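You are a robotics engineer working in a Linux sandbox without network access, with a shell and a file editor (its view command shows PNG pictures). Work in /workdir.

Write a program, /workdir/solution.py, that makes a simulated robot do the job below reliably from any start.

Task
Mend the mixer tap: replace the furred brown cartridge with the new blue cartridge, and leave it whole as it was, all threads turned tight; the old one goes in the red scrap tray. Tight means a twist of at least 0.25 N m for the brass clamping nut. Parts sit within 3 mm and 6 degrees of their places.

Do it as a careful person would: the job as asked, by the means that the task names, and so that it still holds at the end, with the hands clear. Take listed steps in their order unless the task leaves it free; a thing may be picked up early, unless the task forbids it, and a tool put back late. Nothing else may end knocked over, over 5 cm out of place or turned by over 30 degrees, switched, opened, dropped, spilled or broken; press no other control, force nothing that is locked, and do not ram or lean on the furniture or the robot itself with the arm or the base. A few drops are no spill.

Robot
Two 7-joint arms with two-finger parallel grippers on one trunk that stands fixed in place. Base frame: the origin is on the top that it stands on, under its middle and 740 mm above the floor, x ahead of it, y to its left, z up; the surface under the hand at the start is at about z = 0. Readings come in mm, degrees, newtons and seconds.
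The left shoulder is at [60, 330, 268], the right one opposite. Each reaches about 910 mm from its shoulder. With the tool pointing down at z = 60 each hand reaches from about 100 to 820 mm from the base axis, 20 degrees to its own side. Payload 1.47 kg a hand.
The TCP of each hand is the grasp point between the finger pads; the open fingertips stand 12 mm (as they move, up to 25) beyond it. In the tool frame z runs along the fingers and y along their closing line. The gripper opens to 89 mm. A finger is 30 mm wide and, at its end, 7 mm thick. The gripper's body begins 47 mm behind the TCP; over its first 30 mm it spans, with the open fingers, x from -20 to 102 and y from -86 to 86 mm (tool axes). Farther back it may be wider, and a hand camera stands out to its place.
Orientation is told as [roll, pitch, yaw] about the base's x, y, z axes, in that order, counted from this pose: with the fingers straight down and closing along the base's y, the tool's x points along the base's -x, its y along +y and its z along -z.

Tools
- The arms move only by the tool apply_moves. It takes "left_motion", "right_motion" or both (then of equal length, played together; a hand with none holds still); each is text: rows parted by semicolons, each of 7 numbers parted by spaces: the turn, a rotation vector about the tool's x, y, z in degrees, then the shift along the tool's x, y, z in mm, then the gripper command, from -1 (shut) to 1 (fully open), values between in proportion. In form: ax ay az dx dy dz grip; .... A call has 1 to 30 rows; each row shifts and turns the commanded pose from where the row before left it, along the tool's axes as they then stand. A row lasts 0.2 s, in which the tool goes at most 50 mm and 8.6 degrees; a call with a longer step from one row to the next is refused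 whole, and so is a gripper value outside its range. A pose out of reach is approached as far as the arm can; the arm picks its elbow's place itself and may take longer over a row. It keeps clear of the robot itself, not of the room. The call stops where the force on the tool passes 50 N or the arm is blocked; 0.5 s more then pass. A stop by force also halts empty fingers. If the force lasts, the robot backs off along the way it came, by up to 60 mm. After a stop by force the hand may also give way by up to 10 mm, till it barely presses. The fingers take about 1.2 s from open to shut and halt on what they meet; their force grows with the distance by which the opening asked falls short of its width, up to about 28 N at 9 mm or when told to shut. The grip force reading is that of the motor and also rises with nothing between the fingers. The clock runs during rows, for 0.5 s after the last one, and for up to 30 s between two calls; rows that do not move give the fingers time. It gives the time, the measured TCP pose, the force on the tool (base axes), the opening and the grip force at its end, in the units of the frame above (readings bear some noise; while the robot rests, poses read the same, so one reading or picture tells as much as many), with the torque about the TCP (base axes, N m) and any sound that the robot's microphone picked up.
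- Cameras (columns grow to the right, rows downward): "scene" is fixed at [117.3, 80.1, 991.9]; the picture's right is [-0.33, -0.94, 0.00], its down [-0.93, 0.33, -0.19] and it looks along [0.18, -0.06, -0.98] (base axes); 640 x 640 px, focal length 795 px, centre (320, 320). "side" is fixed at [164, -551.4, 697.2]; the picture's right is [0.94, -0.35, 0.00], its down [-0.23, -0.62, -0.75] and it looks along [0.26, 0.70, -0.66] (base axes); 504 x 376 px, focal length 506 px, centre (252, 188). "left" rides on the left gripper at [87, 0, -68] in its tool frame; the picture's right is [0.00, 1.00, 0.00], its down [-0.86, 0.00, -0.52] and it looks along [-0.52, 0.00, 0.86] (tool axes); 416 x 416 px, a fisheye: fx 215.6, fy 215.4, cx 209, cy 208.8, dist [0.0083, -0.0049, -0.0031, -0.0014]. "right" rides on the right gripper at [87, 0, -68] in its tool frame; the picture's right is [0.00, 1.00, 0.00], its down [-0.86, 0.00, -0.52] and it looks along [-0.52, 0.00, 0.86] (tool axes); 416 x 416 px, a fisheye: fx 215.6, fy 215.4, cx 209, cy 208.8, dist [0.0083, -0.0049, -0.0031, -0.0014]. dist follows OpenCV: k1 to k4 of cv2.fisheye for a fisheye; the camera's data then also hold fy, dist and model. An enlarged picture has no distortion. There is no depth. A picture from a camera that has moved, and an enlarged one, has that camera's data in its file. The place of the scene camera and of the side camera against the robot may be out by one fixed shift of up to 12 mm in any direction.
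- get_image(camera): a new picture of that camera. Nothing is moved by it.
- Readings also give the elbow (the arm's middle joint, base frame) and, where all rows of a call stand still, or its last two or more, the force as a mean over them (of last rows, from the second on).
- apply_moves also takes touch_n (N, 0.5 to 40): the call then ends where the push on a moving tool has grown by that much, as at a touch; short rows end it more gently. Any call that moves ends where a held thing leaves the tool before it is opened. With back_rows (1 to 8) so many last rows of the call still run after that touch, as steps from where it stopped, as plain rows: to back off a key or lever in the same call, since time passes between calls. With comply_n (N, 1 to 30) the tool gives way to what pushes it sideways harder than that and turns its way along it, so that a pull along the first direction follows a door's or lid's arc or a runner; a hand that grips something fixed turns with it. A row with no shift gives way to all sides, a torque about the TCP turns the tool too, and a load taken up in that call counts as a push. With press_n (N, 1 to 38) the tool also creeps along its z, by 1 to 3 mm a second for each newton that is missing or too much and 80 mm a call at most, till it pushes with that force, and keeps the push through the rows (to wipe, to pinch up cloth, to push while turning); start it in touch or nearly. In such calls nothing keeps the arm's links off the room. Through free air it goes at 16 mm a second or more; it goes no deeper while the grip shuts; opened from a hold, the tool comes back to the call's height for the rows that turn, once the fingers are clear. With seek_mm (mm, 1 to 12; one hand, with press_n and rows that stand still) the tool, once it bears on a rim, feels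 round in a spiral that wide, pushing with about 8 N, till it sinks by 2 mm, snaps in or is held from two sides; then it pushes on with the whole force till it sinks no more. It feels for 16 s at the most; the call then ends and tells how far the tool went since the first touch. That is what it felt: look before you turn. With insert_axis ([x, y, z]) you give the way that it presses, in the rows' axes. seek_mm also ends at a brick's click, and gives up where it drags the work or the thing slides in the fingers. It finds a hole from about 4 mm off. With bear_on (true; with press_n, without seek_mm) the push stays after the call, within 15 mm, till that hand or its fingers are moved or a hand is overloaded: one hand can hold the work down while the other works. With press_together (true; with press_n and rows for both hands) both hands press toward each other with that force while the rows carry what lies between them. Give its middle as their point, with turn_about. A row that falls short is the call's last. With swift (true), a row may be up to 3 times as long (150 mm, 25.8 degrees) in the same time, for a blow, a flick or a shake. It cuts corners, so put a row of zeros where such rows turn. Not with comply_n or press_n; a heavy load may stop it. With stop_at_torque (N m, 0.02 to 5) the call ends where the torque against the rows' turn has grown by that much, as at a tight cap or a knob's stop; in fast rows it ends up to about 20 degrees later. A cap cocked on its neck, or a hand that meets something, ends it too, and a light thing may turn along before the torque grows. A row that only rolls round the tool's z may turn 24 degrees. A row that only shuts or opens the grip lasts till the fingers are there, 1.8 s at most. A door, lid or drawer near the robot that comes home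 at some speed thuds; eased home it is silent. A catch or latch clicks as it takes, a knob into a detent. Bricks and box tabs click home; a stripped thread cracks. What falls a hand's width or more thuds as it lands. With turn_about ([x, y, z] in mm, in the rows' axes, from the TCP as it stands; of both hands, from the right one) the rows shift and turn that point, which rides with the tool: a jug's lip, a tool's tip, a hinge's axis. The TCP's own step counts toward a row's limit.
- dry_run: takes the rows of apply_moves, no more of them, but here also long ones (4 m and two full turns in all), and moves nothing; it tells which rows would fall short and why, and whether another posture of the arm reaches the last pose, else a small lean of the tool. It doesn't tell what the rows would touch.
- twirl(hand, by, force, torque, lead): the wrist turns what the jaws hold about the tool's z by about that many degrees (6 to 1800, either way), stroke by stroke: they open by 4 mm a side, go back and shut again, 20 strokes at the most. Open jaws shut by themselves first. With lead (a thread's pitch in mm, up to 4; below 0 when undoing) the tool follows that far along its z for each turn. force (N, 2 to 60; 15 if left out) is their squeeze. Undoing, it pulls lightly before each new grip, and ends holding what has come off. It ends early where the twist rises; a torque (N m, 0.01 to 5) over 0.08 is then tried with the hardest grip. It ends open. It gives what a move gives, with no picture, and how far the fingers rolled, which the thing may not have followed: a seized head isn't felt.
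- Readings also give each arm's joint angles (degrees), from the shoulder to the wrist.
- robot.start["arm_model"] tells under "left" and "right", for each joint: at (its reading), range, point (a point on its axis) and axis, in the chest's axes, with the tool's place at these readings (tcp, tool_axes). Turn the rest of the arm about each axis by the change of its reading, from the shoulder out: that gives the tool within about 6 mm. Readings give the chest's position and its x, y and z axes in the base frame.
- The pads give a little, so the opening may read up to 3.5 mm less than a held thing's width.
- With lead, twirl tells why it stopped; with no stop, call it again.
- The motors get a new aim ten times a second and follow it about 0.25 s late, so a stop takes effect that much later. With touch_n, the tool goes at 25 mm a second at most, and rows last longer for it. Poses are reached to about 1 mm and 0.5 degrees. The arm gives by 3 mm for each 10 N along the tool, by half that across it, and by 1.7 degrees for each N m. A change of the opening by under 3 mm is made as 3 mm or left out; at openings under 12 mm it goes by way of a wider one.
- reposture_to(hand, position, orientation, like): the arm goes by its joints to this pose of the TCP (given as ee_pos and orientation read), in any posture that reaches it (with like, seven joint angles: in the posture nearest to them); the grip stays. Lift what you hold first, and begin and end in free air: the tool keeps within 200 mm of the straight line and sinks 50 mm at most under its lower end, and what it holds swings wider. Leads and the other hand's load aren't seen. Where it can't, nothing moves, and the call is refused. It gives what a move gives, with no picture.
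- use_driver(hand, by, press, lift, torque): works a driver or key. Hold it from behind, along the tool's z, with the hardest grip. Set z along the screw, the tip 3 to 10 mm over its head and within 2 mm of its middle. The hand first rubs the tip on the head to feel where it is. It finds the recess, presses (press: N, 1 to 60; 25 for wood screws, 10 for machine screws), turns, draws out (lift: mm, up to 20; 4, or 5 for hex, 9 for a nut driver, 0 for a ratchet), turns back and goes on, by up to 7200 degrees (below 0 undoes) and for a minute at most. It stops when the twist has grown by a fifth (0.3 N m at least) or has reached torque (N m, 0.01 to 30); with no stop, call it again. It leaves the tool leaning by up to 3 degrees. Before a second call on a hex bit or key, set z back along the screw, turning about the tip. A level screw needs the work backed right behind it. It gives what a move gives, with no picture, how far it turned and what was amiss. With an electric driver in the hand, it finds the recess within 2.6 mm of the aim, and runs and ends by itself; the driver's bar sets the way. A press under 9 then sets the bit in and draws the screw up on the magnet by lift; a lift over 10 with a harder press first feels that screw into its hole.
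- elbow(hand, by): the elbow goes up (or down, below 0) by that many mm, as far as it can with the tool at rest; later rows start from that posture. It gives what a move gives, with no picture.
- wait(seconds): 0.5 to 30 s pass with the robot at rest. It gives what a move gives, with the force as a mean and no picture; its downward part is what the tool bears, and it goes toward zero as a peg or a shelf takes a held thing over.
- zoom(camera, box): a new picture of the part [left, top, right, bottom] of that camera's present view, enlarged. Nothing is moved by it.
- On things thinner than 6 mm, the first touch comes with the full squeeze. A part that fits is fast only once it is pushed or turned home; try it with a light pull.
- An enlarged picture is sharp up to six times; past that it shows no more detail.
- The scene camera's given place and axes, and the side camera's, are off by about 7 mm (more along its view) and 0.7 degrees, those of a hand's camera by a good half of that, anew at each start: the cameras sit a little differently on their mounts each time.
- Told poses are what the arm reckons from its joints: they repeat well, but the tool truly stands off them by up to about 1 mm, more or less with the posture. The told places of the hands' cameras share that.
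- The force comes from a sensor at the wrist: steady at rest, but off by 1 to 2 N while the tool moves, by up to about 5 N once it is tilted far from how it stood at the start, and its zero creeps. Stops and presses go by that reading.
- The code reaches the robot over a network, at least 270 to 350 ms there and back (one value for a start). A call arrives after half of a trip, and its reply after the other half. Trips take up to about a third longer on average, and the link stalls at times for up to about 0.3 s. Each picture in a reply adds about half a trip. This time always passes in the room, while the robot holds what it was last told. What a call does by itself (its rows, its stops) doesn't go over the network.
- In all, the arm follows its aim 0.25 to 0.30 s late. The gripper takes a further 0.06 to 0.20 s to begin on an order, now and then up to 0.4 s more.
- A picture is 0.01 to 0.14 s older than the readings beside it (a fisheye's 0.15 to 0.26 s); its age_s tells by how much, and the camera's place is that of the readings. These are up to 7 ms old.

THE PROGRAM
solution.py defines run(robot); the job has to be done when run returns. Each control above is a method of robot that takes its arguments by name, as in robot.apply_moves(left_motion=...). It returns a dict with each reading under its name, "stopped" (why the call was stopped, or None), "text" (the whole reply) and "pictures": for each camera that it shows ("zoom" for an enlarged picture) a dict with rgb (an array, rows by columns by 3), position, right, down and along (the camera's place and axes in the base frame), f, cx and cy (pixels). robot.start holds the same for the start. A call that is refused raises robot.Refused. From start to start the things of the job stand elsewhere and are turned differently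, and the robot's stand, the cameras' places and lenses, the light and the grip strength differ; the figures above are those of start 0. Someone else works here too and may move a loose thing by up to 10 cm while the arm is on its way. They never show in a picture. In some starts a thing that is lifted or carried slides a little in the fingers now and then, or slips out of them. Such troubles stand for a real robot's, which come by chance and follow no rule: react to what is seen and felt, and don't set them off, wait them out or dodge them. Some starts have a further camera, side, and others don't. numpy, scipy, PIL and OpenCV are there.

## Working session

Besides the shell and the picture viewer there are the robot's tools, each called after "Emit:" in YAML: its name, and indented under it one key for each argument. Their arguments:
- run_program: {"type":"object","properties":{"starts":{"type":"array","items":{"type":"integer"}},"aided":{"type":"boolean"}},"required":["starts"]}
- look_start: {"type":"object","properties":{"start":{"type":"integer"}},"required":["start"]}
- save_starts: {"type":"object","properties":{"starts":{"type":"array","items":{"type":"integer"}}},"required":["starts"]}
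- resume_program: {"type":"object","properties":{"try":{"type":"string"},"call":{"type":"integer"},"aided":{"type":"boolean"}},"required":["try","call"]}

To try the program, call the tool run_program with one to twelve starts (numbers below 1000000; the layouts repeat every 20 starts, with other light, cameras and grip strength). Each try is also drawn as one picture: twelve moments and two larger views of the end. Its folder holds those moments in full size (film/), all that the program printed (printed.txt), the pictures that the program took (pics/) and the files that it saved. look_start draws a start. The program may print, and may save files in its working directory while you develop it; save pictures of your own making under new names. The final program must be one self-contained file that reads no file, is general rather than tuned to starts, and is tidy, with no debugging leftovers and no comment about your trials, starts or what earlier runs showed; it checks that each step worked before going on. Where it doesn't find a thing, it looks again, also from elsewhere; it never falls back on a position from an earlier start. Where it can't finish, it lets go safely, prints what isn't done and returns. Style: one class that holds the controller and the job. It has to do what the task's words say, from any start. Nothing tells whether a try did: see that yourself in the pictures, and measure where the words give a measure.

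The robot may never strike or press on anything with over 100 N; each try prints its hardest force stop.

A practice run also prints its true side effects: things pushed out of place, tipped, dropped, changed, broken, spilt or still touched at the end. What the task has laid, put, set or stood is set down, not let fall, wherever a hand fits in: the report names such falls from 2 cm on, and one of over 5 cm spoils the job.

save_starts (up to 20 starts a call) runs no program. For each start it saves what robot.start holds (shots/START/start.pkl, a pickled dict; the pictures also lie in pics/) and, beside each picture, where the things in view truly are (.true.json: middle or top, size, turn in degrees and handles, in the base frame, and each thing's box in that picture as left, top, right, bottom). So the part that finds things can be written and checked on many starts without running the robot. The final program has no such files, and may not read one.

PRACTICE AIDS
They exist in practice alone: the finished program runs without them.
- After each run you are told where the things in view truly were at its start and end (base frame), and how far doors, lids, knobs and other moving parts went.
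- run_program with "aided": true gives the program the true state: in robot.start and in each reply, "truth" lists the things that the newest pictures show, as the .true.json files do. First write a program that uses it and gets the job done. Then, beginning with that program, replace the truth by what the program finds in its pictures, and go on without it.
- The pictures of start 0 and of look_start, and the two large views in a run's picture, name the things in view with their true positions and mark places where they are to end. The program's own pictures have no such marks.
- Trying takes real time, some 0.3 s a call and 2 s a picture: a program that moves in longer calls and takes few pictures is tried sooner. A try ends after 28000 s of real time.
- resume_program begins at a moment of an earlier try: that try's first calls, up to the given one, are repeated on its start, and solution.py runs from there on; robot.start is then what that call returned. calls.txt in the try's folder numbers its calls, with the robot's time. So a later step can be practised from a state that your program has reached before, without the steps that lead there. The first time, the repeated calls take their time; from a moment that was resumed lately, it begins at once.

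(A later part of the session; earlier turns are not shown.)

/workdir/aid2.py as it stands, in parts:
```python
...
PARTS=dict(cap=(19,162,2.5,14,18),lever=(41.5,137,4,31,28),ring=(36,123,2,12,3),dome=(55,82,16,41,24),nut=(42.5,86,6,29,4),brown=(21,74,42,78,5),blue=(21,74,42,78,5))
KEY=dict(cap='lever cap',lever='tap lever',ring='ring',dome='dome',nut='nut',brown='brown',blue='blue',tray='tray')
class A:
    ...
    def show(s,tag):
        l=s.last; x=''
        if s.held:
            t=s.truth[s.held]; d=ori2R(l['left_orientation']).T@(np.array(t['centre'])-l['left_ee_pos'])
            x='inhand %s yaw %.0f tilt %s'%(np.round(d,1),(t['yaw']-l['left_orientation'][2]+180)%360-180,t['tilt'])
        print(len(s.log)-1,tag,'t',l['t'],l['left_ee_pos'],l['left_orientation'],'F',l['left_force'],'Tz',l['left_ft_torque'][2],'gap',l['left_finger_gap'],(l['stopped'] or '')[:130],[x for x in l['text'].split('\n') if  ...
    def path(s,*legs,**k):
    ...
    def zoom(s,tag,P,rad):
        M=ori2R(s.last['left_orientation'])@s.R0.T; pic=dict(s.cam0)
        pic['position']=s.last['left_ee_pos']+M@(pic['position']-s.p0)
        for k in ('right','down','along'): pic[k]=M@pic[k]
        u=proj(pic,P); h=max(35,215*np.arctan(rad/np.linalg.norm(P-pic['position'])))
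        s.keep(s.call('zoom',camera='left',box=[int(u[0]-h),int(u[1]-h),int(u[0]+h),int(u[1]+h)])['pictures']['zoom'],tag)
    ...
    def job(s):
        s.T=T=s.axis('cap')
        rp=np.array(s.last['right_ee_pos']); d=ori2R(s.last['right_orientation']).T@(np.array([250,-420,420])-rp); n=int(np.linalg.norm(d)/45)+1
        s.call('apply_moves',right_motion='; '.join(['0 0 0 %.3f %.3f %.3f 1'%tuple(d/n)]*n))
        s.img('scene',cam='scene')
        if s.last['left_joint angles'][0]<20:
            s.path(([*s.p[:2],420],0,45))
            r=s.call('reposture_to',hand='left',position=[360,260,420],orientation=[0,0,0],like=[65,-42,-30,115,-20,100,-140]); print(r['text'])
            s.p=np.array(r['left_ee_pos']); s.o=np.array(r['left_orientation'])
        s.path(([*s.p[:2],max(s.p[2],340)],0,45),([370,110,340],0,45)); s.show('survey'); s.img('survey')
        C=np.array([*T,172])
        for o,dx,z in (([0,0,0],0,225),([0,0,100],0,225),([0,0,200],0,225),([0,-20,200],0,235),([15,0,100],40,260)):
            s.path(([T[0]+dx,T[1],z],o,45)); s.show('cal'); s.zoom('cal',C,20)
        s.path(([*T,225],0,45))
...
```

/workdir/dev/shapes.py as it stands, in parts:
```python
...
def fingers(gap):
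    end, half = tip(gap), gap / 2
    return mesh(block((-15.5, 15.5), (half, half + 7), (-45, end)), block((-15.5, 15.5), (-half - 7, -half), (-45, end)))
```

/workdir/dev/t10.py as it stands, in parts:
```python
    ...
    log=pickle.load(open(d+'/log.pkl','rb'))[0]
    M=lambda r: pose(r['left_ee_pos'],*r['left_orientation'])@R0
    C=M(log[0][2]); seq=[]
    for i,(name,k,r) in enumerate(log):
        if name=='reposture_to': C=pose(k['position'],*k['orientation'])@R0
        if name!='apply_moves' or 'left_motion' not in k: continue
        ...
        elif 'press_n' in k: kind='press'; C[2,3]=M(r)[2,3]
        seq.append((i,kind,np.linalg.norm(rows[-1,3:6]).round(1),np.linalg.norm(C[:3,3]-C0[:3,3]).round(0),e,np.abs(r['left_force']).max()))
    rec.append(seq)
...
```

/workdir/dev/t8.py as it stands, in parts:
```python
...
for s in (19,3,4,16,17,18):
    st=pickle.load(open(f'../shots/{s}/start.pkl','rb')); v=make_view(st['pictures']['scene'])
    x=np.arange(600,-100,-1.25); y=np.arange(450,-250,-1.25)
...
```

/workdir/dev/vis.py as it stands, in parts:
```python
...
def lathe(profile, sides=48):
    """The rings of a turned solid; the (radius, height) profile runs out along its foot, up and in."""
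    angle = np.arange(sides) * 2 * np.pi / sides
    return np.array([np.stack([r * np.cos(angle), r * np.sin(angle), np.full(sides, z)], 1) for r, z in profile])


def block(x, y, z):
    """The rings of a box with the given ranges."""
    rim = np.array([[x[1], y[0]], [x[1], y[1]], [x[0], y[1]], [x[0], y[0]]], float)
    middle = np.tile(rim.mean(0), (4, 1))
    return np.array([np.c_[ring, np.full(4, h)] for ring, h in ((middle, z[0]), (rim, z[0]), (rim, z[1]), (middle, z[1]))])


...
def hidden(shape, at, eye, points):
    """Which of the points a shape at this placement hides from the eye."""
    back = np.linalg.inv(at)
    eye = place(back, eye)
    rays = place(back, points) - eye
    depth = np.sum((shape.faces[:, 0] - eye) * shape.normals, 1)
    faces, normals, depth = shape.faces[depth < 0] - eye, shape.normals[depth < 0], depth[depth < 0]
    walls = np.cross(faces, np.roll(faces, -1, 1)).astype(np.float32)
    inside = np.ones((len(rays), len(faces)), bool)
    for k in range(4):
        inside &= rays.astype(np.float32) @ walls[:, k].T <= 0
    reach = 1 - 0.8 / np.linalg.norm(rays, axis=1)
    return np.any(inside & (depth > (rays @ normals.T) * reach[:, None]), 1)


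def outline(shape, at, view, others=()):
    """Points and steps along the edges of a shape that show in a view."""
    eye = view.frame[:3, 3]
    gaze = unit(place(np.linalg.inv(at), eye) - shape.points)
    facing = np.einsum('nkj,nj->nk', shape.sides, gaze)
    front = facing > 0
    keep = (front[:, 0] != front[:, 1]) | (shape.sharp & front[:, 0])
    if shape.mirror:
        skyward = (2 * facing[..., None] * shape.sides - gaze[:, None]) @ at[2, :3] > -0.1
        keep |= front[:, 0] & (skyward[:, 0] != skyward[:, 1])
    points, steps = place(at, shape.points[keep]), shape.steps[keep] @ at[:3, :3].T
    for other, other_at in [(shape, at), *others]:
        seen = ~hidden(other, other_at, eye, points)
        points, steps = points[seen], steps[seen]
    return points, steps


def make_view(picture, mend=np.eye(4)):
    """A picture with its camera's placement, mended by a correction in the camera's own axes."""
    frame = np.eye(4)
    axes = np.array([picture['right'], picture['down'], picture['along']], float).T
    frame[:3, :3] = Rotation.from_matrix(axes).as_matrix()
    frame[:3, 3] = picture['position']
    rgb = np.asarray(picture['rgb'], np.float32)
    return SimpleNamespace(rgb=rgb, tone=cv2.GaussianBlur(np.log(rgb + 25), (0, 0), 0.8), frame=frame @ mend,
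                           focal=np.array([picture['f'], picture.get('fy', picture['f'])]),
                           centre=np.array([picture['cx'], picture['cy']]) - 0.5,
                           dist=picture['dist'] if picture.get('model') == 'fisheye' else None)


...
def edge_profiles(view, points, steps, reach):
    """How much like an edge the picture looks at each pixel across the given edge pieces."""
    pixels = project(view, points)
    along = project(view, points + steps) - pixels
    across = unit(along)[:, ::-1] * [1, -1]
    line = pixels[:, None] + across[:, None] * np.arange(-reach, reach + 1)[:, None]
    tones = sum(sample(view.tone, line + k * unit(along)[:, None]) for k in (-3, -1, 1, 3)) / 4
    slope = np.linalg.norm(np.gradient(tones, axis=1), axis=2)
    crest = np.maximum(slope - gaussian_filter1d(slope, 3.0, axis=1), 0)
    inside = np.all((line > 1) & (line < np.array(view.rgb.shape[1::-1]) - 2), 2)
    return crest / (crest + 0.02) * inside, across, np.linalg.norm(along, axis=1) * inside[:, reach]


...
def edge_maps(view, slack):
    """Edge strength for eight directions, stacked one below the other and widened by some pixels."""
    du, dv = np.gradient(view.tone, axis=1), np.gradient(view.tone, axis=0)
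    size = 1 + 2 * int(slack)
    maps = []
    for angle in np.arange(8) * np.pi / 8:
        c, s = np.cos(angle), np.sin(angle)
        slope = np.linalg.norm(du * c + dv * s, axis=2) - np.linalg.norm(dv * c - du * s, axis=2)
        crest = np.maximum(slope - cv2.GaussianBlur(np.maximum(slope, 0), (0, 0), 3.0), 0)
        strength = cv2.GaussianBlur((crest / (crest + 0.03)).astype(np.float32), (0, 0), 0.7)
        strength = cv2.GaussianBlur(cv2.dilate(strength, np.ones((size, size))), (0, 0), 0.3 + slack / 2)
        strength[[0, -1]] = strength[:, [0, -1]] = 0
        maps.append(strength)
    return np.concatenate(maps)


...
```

View /workdir/v/a.png

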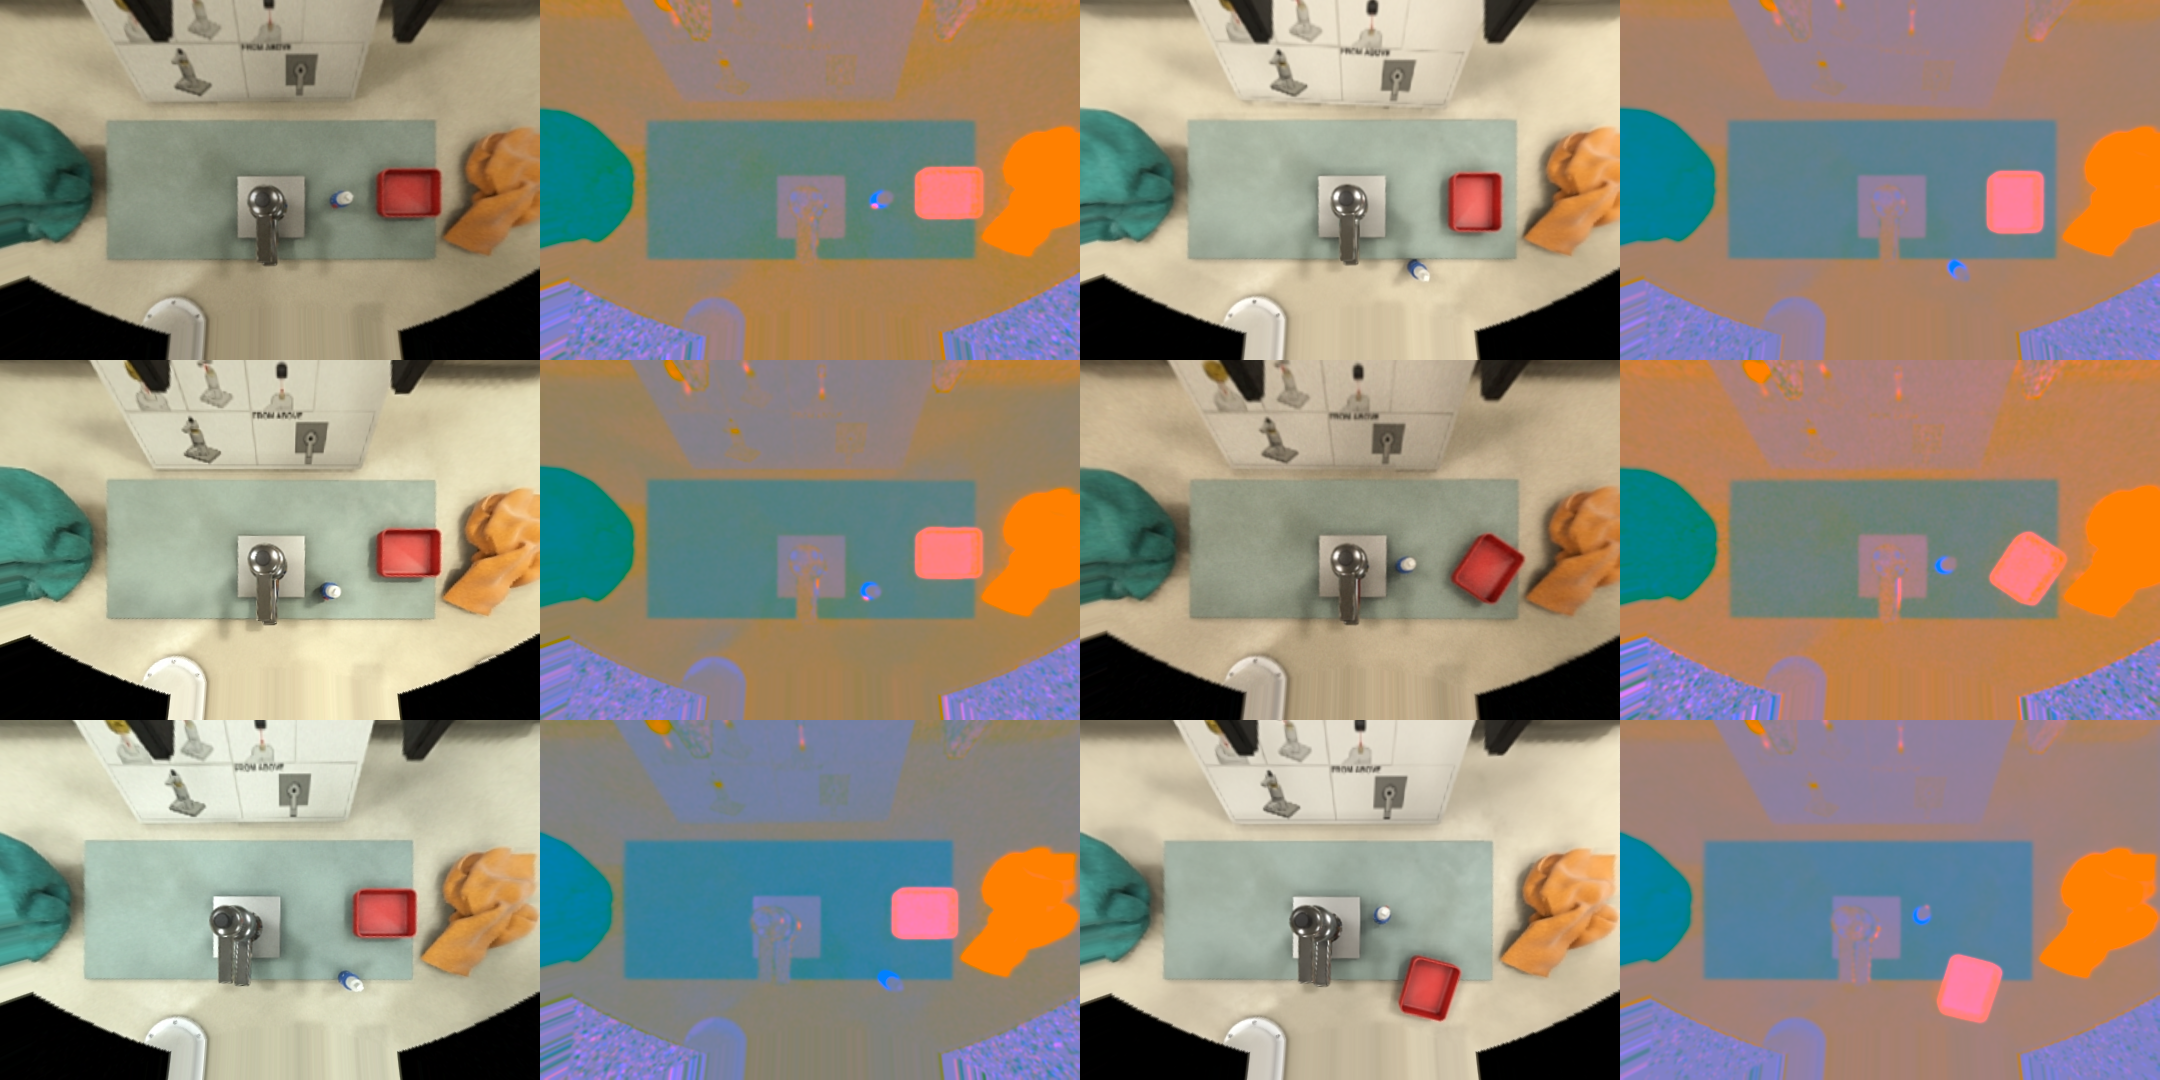

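View /workdir/v/b.png

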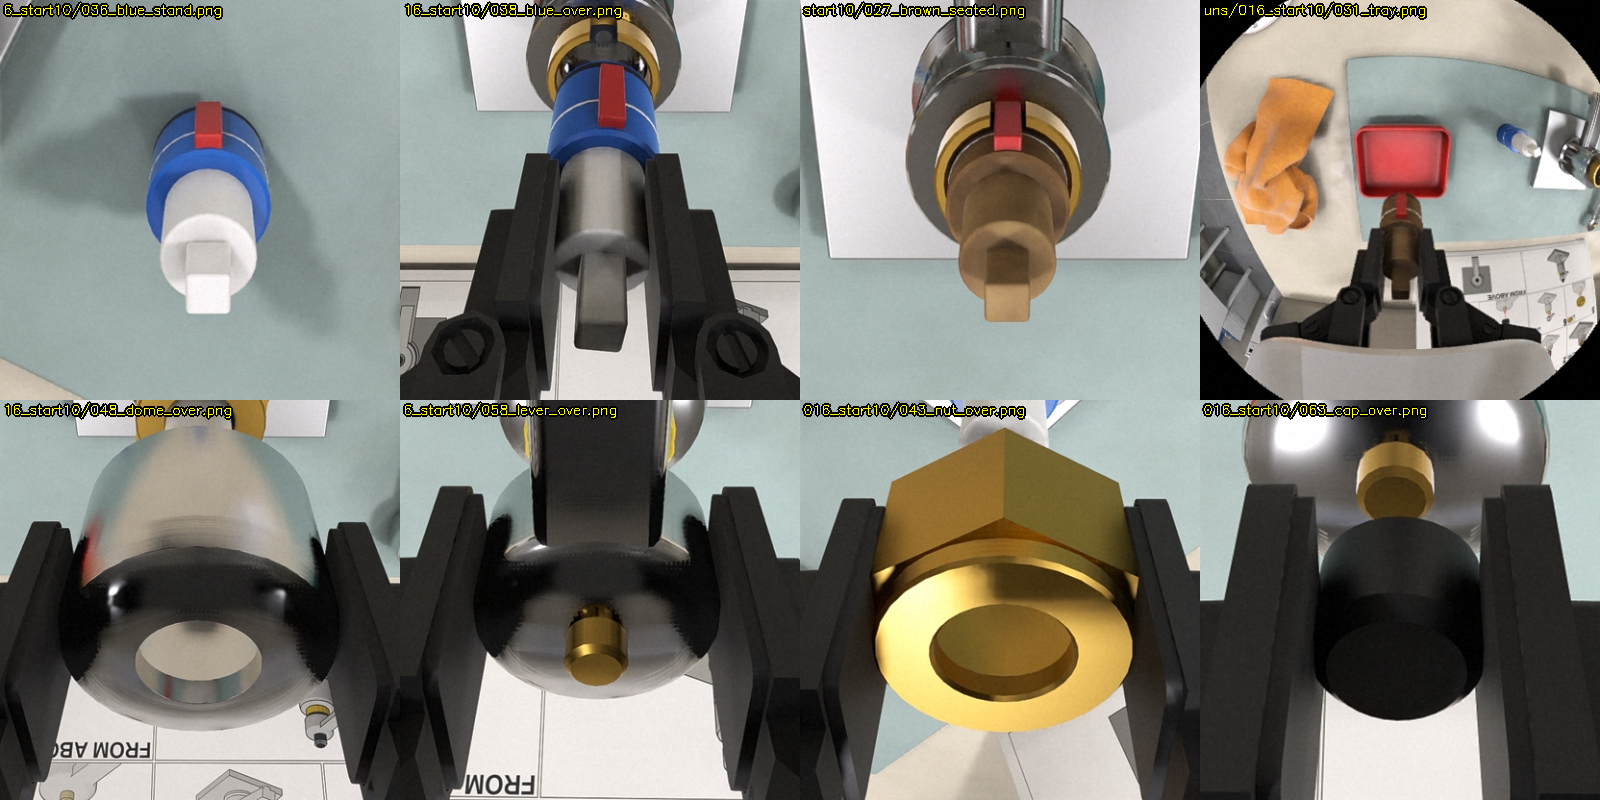

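```bash
mkdir -p /workdir/src; cd /workdir/src; cat > a_geometry.py <<'E'
"""Mends a mixer tap: takes it apart, swaps the furred cartridge for the new one and builds it up again.

The left arm does the work and its hand camera the looking. Things are found by laying the edges of their
models on the edges in the pictures. Lengths are in mm and angles in degrees. A placement is a 4 x 4 matrix;
a stance is the hand's (x, y, z, roll, pitch, yaw). In the hand's frame z runs from the fingertips to the wrist,
y along the closing line, and the camera stands out toward -x. A part's frame has its origin in the middle of
its foot, z along its axis and x toward its key or arm.
"""
from functools import lru_cache
from types import SimpleNamespace

import cv2
import numpy as np
from numpy.linalg import inv, norm
from scipy.ndimage import distance_transform_edt, gaussian_filter1d, maximum_filter1d
from scipy.optimize import least_squares
from scipy.spatial import ConvexHull
from scipy.spatial.transform import Rotation


# ---------------------------------------------------------------- placements

def unit(v):
    return v / np.maximum(norm(v, axis=-1, keepdims=True), 1e-9)


def pose(at=(0, 0, 0), roll=0.0, pitch=0.0, yaw=0.0):
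    """A placement from a point and turns about the fixed x, y and z."""
    m = np.eye(4)
    m[:3, :3] = Rotation.from_euler('xyz', [roll, pitch, yaw], degrees=True).as_matrix()
    m[:3, 3] = at
    return m


def place(m, points):
    return np.asarray(points, float) @ m[:3, :3].T + m[:3, 3]


def nudge(at, pivot, change):
    """A placement after a shift and a turn about the pivot, both along the base axes."""
    m = np.eye(4)
    m[:3, :3] = Rotation.from_rotvec(change[3:], degrees=True).as_matrix()
    m[:3, 3] = pivot + change[:3] - m[:3, :3] @ pivot
    return m @ at


def frame(stance):
    return pose(stance[:3], *stance[3:])


def stance_of(m):
    """The stance of a hand placement, with the yaw inside the wrist's range."""
    roll, pitch, yaw = Rotation.from_matrix(m[:3, :3]).as_euler('xyz', degrees=True)
    return np.array([*m[:3, 3], roll, pitch, (yaw + 30) % 360 - 30])


def raised(stance, by):
    return np.asarray(stance, float) + [0, 0, by, 0, 0, 0]


def tilt_of(m):
    return float(np.degrees(np.arccos(np.clip(m[2, 2], -1, 1))))


def yaw_of(m):
    return float(np.degrees(np.arctan2(m[1, 0], m[0, 0])))


def lattice(reach, step):
    """Shifts on a grid that fills the given reach along x, y and z."""
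    lines = [np.arange(-int(r / step), int(r / step) + 1) * step for r in reach]
    return np.stack(np.meshgrid(*lines), 3).reshape(-1, 3).astype(float)


# ---------------------------------------------------------------- models

def lathe(profile, sides=48):
    """The rings of a turned solid; the (radius, height) profile runs out along its foot, up and in."""
    angle = np.arange(sides) * 2 * np.pi / sides
    return np.array([np.stack([r * np.cos(angle), r * np.sin(angle), np.full(sides, z)], 1) for r, z in profile])


def rounded(radius, start, inner, top):
    """A quarter ellipse in a profile, from the side wall to the top."""
    return [(inner + (radius - inner) * np.cos(a), start + (top - start) * np.sin(a))
            for a in np.linspace(0, np.pi / 2, 9)]


def block(x, y, z):
    """The rings of a box with the given ranges."""
    rim = np.array([(y[1], z[0]), (y[1], z[1]), (y[0], z[1]), (y[0], z[0])], float)
    middle = np.tile(rim.mean(0), (4, 1))
    return np.array([np.c_[np.full(4, at), ring] for ring, at in zip((middle, rim, rim, middle), np.repeat(x, 2))])


def mesh(solids, mirror=False):
    """The faces of some solids, and short pieces of all their edges with the normals on either side."""
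    faces, normals, edges = [], [], []
    for rings in solids:
        beside = np.roll(rings, -1, 1)
        quads = np.stack([rings[:-1], beside[:-1], beside[1:], rings[1:]], 2)
        normal = unit(np.cross(quads[:, :, 2] - quads[:, :, 0], quads[:, :, 3] - quads[:, :, 1]))
        faces.append(quads.reshape(-1, 4, 3))
        normals.append(normal.reshape(-1, 3))
        edges.append(np.stack([rings[:-1], beside[:-1], np.roll(normal, 1, 0), normal], 2).reshape(-1, 4, 3))
        edges.append(np.stack([rings[:-1], rings[1:], np.roll(normal, 1, 1), normal], 2).reshape(-1, 4, 3))
    edges = np.concatenate(edges)
    span = edges[:, 1] - edges[:, 0]
    count = np.ceil(norm(span, axis=1) / 2.0).astype(int)
    which = np.repeat(np.arange(len(edges)), count)
    share = np.concatenate([(np.arange(n) + 0.5) / n for n in count if n])
    corners, sides = edges[:, 0], edges[which, 2:]
    return SimpleNamespace(
        solids=solids, mirror=mirror, faces=np.concatenate(faces), normals=np.concatenate(normals), sides=sides,
        points=corners[which] + span[which] * share[:, None], steps=span[which] / count[which, None],
        sharp=np.sum(sides[:, 0] * sides[:, 1], 1) < 0.85, hull=corners[ConvexHull(corners).vertices],
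        middle=(corners.min(0) + corners.max(0)) / 2, size=np.ptp(corners, axis=0))


def pinches(width, low, high, turns=range(0, 360, 15), axis=np.eye(4)):
    """Ways for the pads to meet a part along a stretch of an axis: a frame with y across, width and length."""
    return [(axis @ pose([0, 0, (low + high) / 2], yaw=turn), width, high - low) for turn in turns]


def cartridge(title, tint):
    return SimpleNamespace(
        title=title, tint=tint, clarity=0.62, seat=74, entry=4, period=360, width=21, tips=42, press=5, poke=None,
        shape=mesh([lathe([(0, 0), (15, 0), (15, 35), (10.5, 35), (10.5, 62), (0, 62)]),
                    block((-4.5, 4.5), (-4.5, 4.5), (62, 78.1)), block((14.5, 18.4), (-3.25, 3.25), (9.7, 34.3))]),
        lean=9, rests=[(0, 0, 1), (1, 0, 0), (1, 1.7, 0), (1, -1.7, 0), (-1, 1.7, 0), (-1, -1.7, 0)],
        pinches=pinches(21, 36, 62) + pinches(30, 2, 34))


# tint: colour as log(red / green), log(blue / green).   clarity: how strong its edges usually show.
# seat: height of its foot in the tap.   entry: the most that it stands above that once it has gone on.
# period: the turn after which it looks the same.   width, tips: opening and fingertip height in the plain grip.
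# press: force that takes it home.   poke: opening at which the fingertips can push a snap fit from above.
# lean: the tilt from which it still falls onto its foot.   rests: where "up" may be when it lies loose.
GREY = (0.03, -0.1)
LEVER_ARM = pose([0, 0, 20], pitch=90)
PARTS = {
    'cap': SimpleNamespace(
        title='lever cap', tint=GREY, clarity=0.68, seat=162, entry=3.5, period=15, width=19, tips=2.5, press=18,
        shape=mesh([lathe([(0, 7), (5.5, 7), (5.5, 0), (9.5, 0), (9.5, 12), (7.5, 14), (0, 14)])]),
        poke=0, lean=30, rests=[(0, 0, 1), (0, 0, -1), (1, 0, 0)], pinches=pinches(19, 0, 12)),
    'lever': SimpleNamespace(
        title='lever', tint=GREY, clarity=0.5, seat=137, entry=6, period=360, width=41.5, tips=4, press=28,
        shape=mesh([lathe([(0, 0), (20.9, 0), *rounded(20.9, 19.8, 15.5, 24.9), (5, 24.9), (5, 30), (4, 31), (0, 31)]),
                    block((15, 76.8), (-8.1, 8.1), (16.5, 22.5))], mirror=True),
        poke=14, lean=30,
        rests=[(0, 0, 1), (-0.17, 1, 0), (-0.17, -1, 0), (-0.12, 0, -1), (-0.08, 0.47, -0.88), (-0.08, -0.47, -0.88)],
        pinches=pinches(41.5, 0, 20) + pinches(18, 26, 70, (0, 180), LEVER_ARM)
        + pinches(7, 26, 70, (90, 270), LEVER_ARM)),
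    'ring': SimpleNamespace(
        title='limit ring', tint=(0.16, -1.14), clarity=0.66, seat=123, entry=4, period=15, width=36, tips=2, press=3,
        shape=mesh([lathe([(11.9, 0), (17.25, 0), (18, 0.75), (18, 11.25), (17.25, 12), (11.9, 12), (11.15, 11.25),
                           (11.15, 0.75), (11.9, 0)])]),
        poke=None, lean=45, rests=[(0, 0, 1), (1, 0, 0)], pinches=pinches(36, 0, 12)),
    'dome': SimpleNamespace(
        title='dome cover', tint=GREY, clarity=0.53, seat=82, entry=7, period=15, width=55, tips=16, press=24,
        shape=mesh([lathe([(25.2, 0), (27.7, 0), *rounded(27.7, 34.4, 21.3, 40.5), (11.85, 41.1), (11.85, 37),
                           (25.2, 37), (25.2, 0)])], mirror=True),
        poke=26, lean=25, rests=[(0, 0, 1), (0, 0, -1), (1, 0, 0)], pinches=pinches(55, 0, 34)),
    'nut': SimpleNamespace(
        title='clamping nut', tint=(0.21, -0.78), clarity=0.66, seat=86, entry=9, period=60, width=42.5, tips=6, press=4,
        shape=mesh([lathe([(23, 0), (24.7, 0), (24.7, 24), (23, 24), (23, 0)], 6),
                    lathe([(19.5, 0), (21.3, 0), (21.3, 28.4), (20.6, 29.1), (12, 29.1), (11.3, 28.4), (19.5, 26),
                           (19.5, 0)])]),
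        poke=None, lean=28, rests=[(0, 0, 1), (0, 0, -1), (0, 1, 0)],
        pinches=pinches(42.5, 0, 24, range(0, 360, 60)) + pinches(49, 0, 24, range(30, 360, 60))),
    'old': cartridge('old cartridge', (0.24, -0.41)),
    'new': cartridge('new cartridge', (-0.37, 0.43)),
}
COVERS = ('cap', 'lever', 'ring', 'dome', 'nut')
PITCH, THREAD = 1.5, 4.5

BODY = [block((-60.5, 56.8), (-64.6, 64.6), (10, 22)),
        lathe([(0, 22), (27.4, 22), (27.4, 82.5), (18.65, 82.5), (18.65, 94.3), (16, 94.3), (16, 74), (0, 74)]),
        place(pose([99.5, 0, 74], pitch=-7), block((-80, 0), (-10, 10), (-18, 0)))]
TRAY = mesh([block((-55, 55), (-45, 45), (0, 4)),
             *(block(x, (-45, 45), (0, 30)) for x in ((-55, -50), (50, 55))),
             *(block((-55, 55), y, (0, 30)) for y in ((-45, -40), (40, 45)))])
TRAY_TINT = (0.85, -0.1)


@lru_cache(maxsize=None)
def tap_shape(stack):
    """The tap's body with the given (name, yaw) parts in their seats."""
    seated = [place(pose([0, 0, PARTS[name].seat], yaw=yaw), solid)
              for name, yaw in stack for solid in PARTS[name].shape.solids]
    return mesh(BODY + seated)


def fingertip(gap):
    """How far the fingertips stand beyond the TCP."""
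    return float(np.interp(gap, [0, 12, 20, 30, 40, 50, 60, 75, 89], [25, 25.6, 25.7, 25.3, 24.6, 23.3, 21.4, 17.5, 12.3]))


@lru_cache(maxsize=None)
def pads(gap):
    return mesh([block((-15.5, 15.5), (y, y + 7), (-fingertip(gap), 45)) for y in (gap / 2, -gap / 2 - 7)])


@lru_cache(maxsize=None)
def hand_points(gap):
    """Points that fill the fingers, the gripper's body, its camera and the wrist."""
    half, end = gap / 2, -fingertip(gap)
    boxes = [((-15.5, 15.5), (half, half + 7), (end, 45), 5),
             ((-12, 12), (half + 7, half + 14), (end + 13, 45), 7),
             ((-13, 13), (half + 14, half + 22), (end + 40, end + 95), 9),
             ((-13, 13), (half + 22, half + 36), (end + 52, end + 95), 9),
             ((-13, 13), (half + 36, half + 50), (end + 64, end + 95), 9),
             ((-21, 21), (0, 50), (47, 80), 10), ((-30, 30), (0, 50), (80, 120), 14),
             ((-38, 38), (0, 50), (120, 205), 16), ((32, 57), (0, 17), (85, 125), 12),
             ((-106, -68), (0, 15), (50, 90), 10), ((-68, -20), (0, 12), (70, 100), 12),
             ((-65, 65), (0, 65), (205, 340), 22)]
    side = np.concatenate([
        np.stack(np.meshgrid(*(np.linspace(a, b, int((b - a) / step) + 2) for a, b in ranges)), 3).reshape(-1, 3)
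        for *ranges, step in boxes])
    return np.concatenate([side, side * [1, -1, 1]])


@lru_cache(maxsize=None)
def hand_hull(gap):
    points = hand_points(gap)
    return points[ConvexHull(points).vertices]


# ---------------------------------------------------------------- pictures

def make_view(picture, mend=np.eye(4)):
    """A picture with its camera's placement, mended by a correction in the camera's own axes."""
    at = pose(picture['position'])
    at[:3, :3] = Rotation.from_matrix(np.array([picture['right'], picture['down'], picture['along']]).T).as_matrix()
    rgb = np.asarray(picture['rgb'], np.float32)
    level = cv2.GaussianBlur(np.log(rgb + 12), (0, 0), 1.0)
    return SimpleNamespace(
        at=at @ mend, tone=cv2.GaussianBlur(np.log(rgb + 25), (0, 0), 0.8), tint=level[..., ::2] - level[..., 1:2],
        size=np.array(rgb.shape[1::-1]), focal=np.array([picture['f'], picture.get('fy', picture['f'])]),
        centre=np.array([picture['cx'], picture['cy']]) - 0.5,
        dist=picture['dist'] if picture.get('model') == 'fisheye' else None)


def project(view, points):
    local = (np.asarray(points, float) - view.at[:3, 3]) @ view.at[:3, :3]
    if view.dist is None:
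        return view.centre + view.focal * local[..., :2] / np.maximum(local[..., 2:], 1e-6)
    angle = np.arctan2(norm(local[..., :2], axis=-1), local[..., 2])
    bent = np.maximum(angle * np.polyval([*view.dist[::-1], 1], angle ** 2), 0.9 * angle)
    return view.centre + view.focal * unit(local[..., :2]) * bent[..., None]


def sample(image, pixels):
    pixels = pixels.astype(np.float32)
    return cv2.remap(image, pixels[..., 0], pixels[..., 1], cv2.INTER_LINEAR, borderMode=cv2.BORDER_REPLICATE)


def hidden(shape, at, eye, points):
    """Which of the points a shape at this placement hides from the eye."""
    eye, points = place(inv(at), eye), place(inv(at), points)
    rays = (points - eye).astype(np.float32)
    depth = np.sum((shape.faces[:, 0] - eye) * shape.normals, 1).astype(np.float32)
    faces, normals, depth = shape.faces[depth < 0] - eye, shape.normals[depth < 0], depth[depth < 0]
    walls = np.cross(faces, np.roll(faces, -1, 1)).astype(np.float32)
    covered = depth > (rays - 0.8 * unit(rays)) @ normals.T.astype(np.float32)
    for k in range(4):
        covered &= rays @ walls[:, k].T <= 0
    return covered.any(1)


def outline(shape, at, view, others=()):
    """Points and steps along the edges of a shape that show in a view; in chrome the horizon is one of them."""
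    eye = view.at[:3, 3]
    gaze = unit(place(inv(at), eye) - shape.points)
    facing = np.einsum('nkj,nj->nk', shape.sides, gaze)
    front = facing > 0
    keep = (front[:, 0] != front[:, 1]) | (shape.sharp & front[:, 0])
    if shape.mirror:
        skyward = (2 * facing[..., None] * shape.sides - gaze[:, None]) @ at[2, :3] > -0.1
        keep |= front[:, 0] & (skyward[:, 0] != skyward[:, 1])
    points, steps = place(at, shape.points[keep]), shape.steps[keep] @ at[:3, :3].T
    for other, other_at in [(shape, at), *others]:
        seen = ~hidden(other, other_at, eye, points)
        if seen.sum() > 8:
            points, steps = points[seen], steps[seen]
    return points, steps


def edge_profiles(view, points, steps, reach):
    """How much like an edge the picture looks at each pixel across the given edge pieces."""
    pixels = project(view, points)
    along = project(view, points + steps) - pixels
    across = unit(along)[:, ::-1] * [1, -1]
    line = pixels[:, None] + across[:, None] * np.arange(-reach, reach + 1)[:, None]
    tones = sum(sample(view.tone, line + k * unit(along)[:, None]) for k in (-3, -1, 1, 3)) / 4
    slope = norm(np.gradient(tones, axis=1), axis=2)
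    crest = np.maximum(slope - gaussian_filter1d(slope, 3.0, axis=1), 0)
    inside = np.all((line > 1) & (line < view.size - 2), 2)
    return crest / (crest + 0.02) * inside, across, norm(along, axis=1) * inside[:, reach]


def leeway(shifts, turns, axes=np.eye(4)):
    """The likely errors of a guess along and about some axes, each as a row of a shift and a turn."""
    sizes = np.array([*shifts, *turns], float)
    return (np.kron(np.eye(2), axes[:3, :3].T) * sizes[:, None])[sizes > 0]


def fit(shape, at, views, freedom, others=()):
    """Lays a shape's edges on those in the views, within the freedom. Gives their strength and the placement."""
    rng = np.random.default_rng(0)
    total = np.zeros(len(freedom))
    for spread in (1.0, 0.4, 0.15):
        pivot = place(at, shape.middle)
        seen = []
        for view in views:
            points, steps = outline(shape, at, view, others)
            moves = freedom[:, None, :3] + np.cross(np.radians(freedom[:, None, 3:]), points - pivot)
            seen.append((view, points, steps, (project(view, points + moves * 0.01) - project(view, points)) * 100))
        scale = np.sqrt(np.mean(np.concatenate([np.sum(flow ** 2, (0, 2)) for *_, flow in seen])) / 2)
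        reach = int(np.clip(3 * spread * scale, 8, 90))
        rows = []
        for view, points, steps, flow in seen:
            profile, across, length = edge_profiles(view, points, steps, reach)
            rows.append((profile, np.sum(flow * across, 2).T,
                         length * norm(points - view.at[:3, 3], axis=1) / view.focal[0]))
        profile, gain, length = (np.concatenate(column) for column in zip(*rows))
        weight = length / max(length.sum(), 50.0)
        mean, cover = np.zeros(len(freedom)), np.eye(len(freedom)) * spread ** 2
        for _ in range(9):
            blur = 0.3 * np.sqrt(np.mean(np.sum(gain @ cover * gain, 1)))
            soft = gaussian_filter1d(maximum_filter1d(profile, 1 + 2 * int(blur / 2), axis=1), max(blur, 0.3), axis=1)
            tries = rng.multivariate_normal(mean, cover, 400)
            grid = np.stack(np.broadcast_arrays(tries @ gain.T + reach, np.arange(len(gain))), 2)
            worth = sample(soft.astype(np.float32), grid) @ weight - 0.002 * np.sum((tries + total) ** 2, 1)
            best = tries[np.argsort(-worth)[:40]]
            mean, cover = best.mean(0), 0.8 * np.atleast_2d(np.cov(best.T)) + 0.2 * cover
        total += mean
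        at = nudge(at, pivot, mean @ freedom)
    return float(worth.max()), at


def best_fits(shape, guesses, views, freedom, others=()):
    """The fits from several guesses, the strongest first."""
    return sorted((fit(shape, at, views, freedom, others) for at in guesses), key=lambda item: -item[0])


def edge_maps(view, slack):
    """Edge strength for eight directions, stacked one below the other and widened by some pixels."""
    du, dv = np.gradient(view.tone, axis=1), np.gradient(view.tone, axis=0)
    size = 1 + 2 * int(slack)
    maps = []
    for angle in np.arange(8) * np.pi / 8:
        c, s = np.cos(angle), np.sin(angle)
        slope = norm(du * c + dv * s, axis=2) - norm(dv * c - du * s, axis=2)
        crest = np.maximum(slope - cv2.GaussianBlur(np.maximum(slope, 0), (0, 0), 3.0), 0)
        strength = cv2.GaussianBlur((crest / (crest + 0.03)).astype(np.float32), (0, 0), 0.7)
        strength = cv2.GaussianBlur(cv2.dilate(strength, np.ones((size, size))), (0, 0), 0.3 + slack / 2)
        strength[[0, -1]] = strength[:, [0, -1]] = 0
        maps.append(strength)
    return np.concatenate(maps)


def sweep(shape, guesses, view, shifts, step, others=()):
    """Tries each guess at each shift, which lie a step apart; gives their best places, the strongest first."""
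    distance = norm(place(guesses[0], shape.middle) - view.at[:3, 3])
    maps = edge_maps(view, 0.5 * step * view.focal[0] / distance)
    found = []
    for at in guesses:
        points, steps = outline(shape, at, view, others)
        along = project(view, points + steps) - project(view, points)
        run = np.cumsum(norm(along, axis=1))
        pick = np.searchsorted(run, (np.arange(120) + 0.5) / 120 * run[-1])
        pixels = np.clip(project(view, points[pick] + shifts[:, None]), 0, view.size - 1)
        pixels[..., 1] += np.round(np.arctan2(-along[pick, 0], along[pick, 1]) * 8 / np.pi) % 8 * view.size[1]
        worth = sample(maps, pixels).mean(1)
        found.append((worth.max(), pose(shifts[worth.argmax()]) @ at))
    return [at for _, at in sorted(found, key=lambda item: -item[0])]


def has_tint(part, at, view):
    """Whether a fair share of a part's model lies on its colour."""
    pixels = project(view, place(at, part.shape.points[::7]))
    return np.percentile(norm(sample(view.tint, pixels[None])[0] - part.tint, axis=1), 20) < 0.27


# ---------------------------------------------------------------- maps of the top

CELL = 2.0
GRID = np.stack(np.meshgrid(np.arange(-80, 760, CELL), np.arange(-460, 740, CELL), indexing='ij'), 2)
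BOARD_TOP = 10.0


def cells(points):
    index = np.round((np.asarray(points)[..., :2] - GRID[0, 0]) / CELL).astype(int)
    return tuple(np.moveaxis(np.clip(index, 0, np.array(GRID.shape[:2]) - 1), -1, 0))


def level_pixels(view, z):
    """The pixel of each map cell at a height, and whether it shows in the wide view above the fingers."""
    pixels = project(view, np.dstack([GRID, np.full(GRID.shape[:2], z)]))
    return pixels, (norm(pixels - view.centre, axis=2) < 0.49 * view.size[0]) & (pixels[..., 1] < 0.6 * view.size[1])


def covered_by(view, things):
    """The pixels of a view that some (shape, placement) things take up."""
    mask = np.zeros(view.size[::-1], np.uint8)
    for shape, at in things:
        for solid in shape.solids:
            corners = project(view, place(at, solid.reshape(-1, 3)))
            cv2.fillConvexPoly(mask, cv2.convexHull(np.round(corners).astype(np.int32)), 1)
    return cv2.dilate(mask, np.ones((7, 7))).astype(np.float32)


def largest_box(mask):
    """The placement and the sides, the longer along x, of the rectangle round a map's largest patch."""
    mask = cv2.morphologyEx(mask.astype(np.uint8), cv2.MORPH_OPEN, np.ones((4, 4)))
    count, labels, stats, _ = cv2.connectedComponentsWithStats(mask)
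    if count < 2:
        return np.eye(4), np.zeros(2)
    patch = labels == 1 + stats[1:, cv2.CC_STAT_AREA].argmax()
    centre, sides, turn = cv2.minAreaRect(GRID[patch].astype(np.float32))
    return pose([*centre, 0], yaw=turn + 90 * (sides[0] < sides[1])), np.array(sorted(sides)[::-1])


def within(at, sides):
    """The map cells inside a rectangle."""
    return np.all(np.abs((GRID - at[:2, 3]) @ at[:2, :2]) < np.asarray(sides) / 2, 2)


def heights(shape, at):
    """The height of a shape's top over each map cell, a little widened."""
    faces = place(at, shape.faces[shape.normals @ at[2, :3] > 0.02])
    tops = faces[..., 2].max(1)
    corners = np.stack(cells(faces)[::-1], 2).astype(np.int32)
    layer = np.zeros(GRID.shape[:2], np.float32)
    for k in np.argsort(tops):
        cv2.fillConvexPoly(layer, corners[k], float(tops[k]))
    return cv2.dilate(layer, np.ones((3, 3)))


def headroom(points, relief):
    """How far the lowest of some points stays above a map of heights."""
    return float(np.min(points[:, 2] - relief[cells(points)]))


def peaks(score, apart, least, most):
    """The places of a map's highest peaks that lie some way apart."""
    score, found = score.copy(), []
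    while len(found) < most and score.max() > least:
        found.append(GRID[np.unravel_index(score.argmax(), score.shape)])
        score[norm(GRID - found[-1], axis=2) < apart] = -np.inf
    return found


# ---------------------------------------------------------------- grips

LEANS = np.array([(roll, pitch) for roll in range(-60, 61, 5) for pitch in range(-25, 76, 5)], float)


def opening(width):
    return int(round(width)) + 16


def plain_grip(part, turn):
    """A part's placement in a hand that holds it from straight above; at no turn its x faces the camera."""
    return pose([0, 0, -fingertip(part.width) - part.tips], yaw=180 + turn)


def best_lean(part, grasp, width):
    """The hand's roll and pitch that set a held part down nearest to upright, and how poor that is.

    A part that can't be brought near enough for its weight to stand it up is laid on its side."""
    x, y, z = grasp[:3, 2]
    exact = np.degrees([np.arctan2(y, z), -np.arcsin(np.clip(x, -1, 1))])
    leans = np.vstack([np.clip(exact, LEANS.min(0), LEANS.max(0)), LEANS])
    roll, pitch = np.radians(leans).T
    ups = np.stack([-np.sin(pitch), np.cos(pitch) * np.sin(roll), np.cos(pitch) * np.cos(roll)])
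    lowest = (place(grasp, part.shape.hull[::3]) @ ups).min(0)
    drop = np.maximum(lowest + 1 - (hand_hull(opening(width)) @ ups).min(0), 0)
    tilt = np.degrees(np.arccos(np.clip(grasp[:3, 2] @ ups, -1, 1)))
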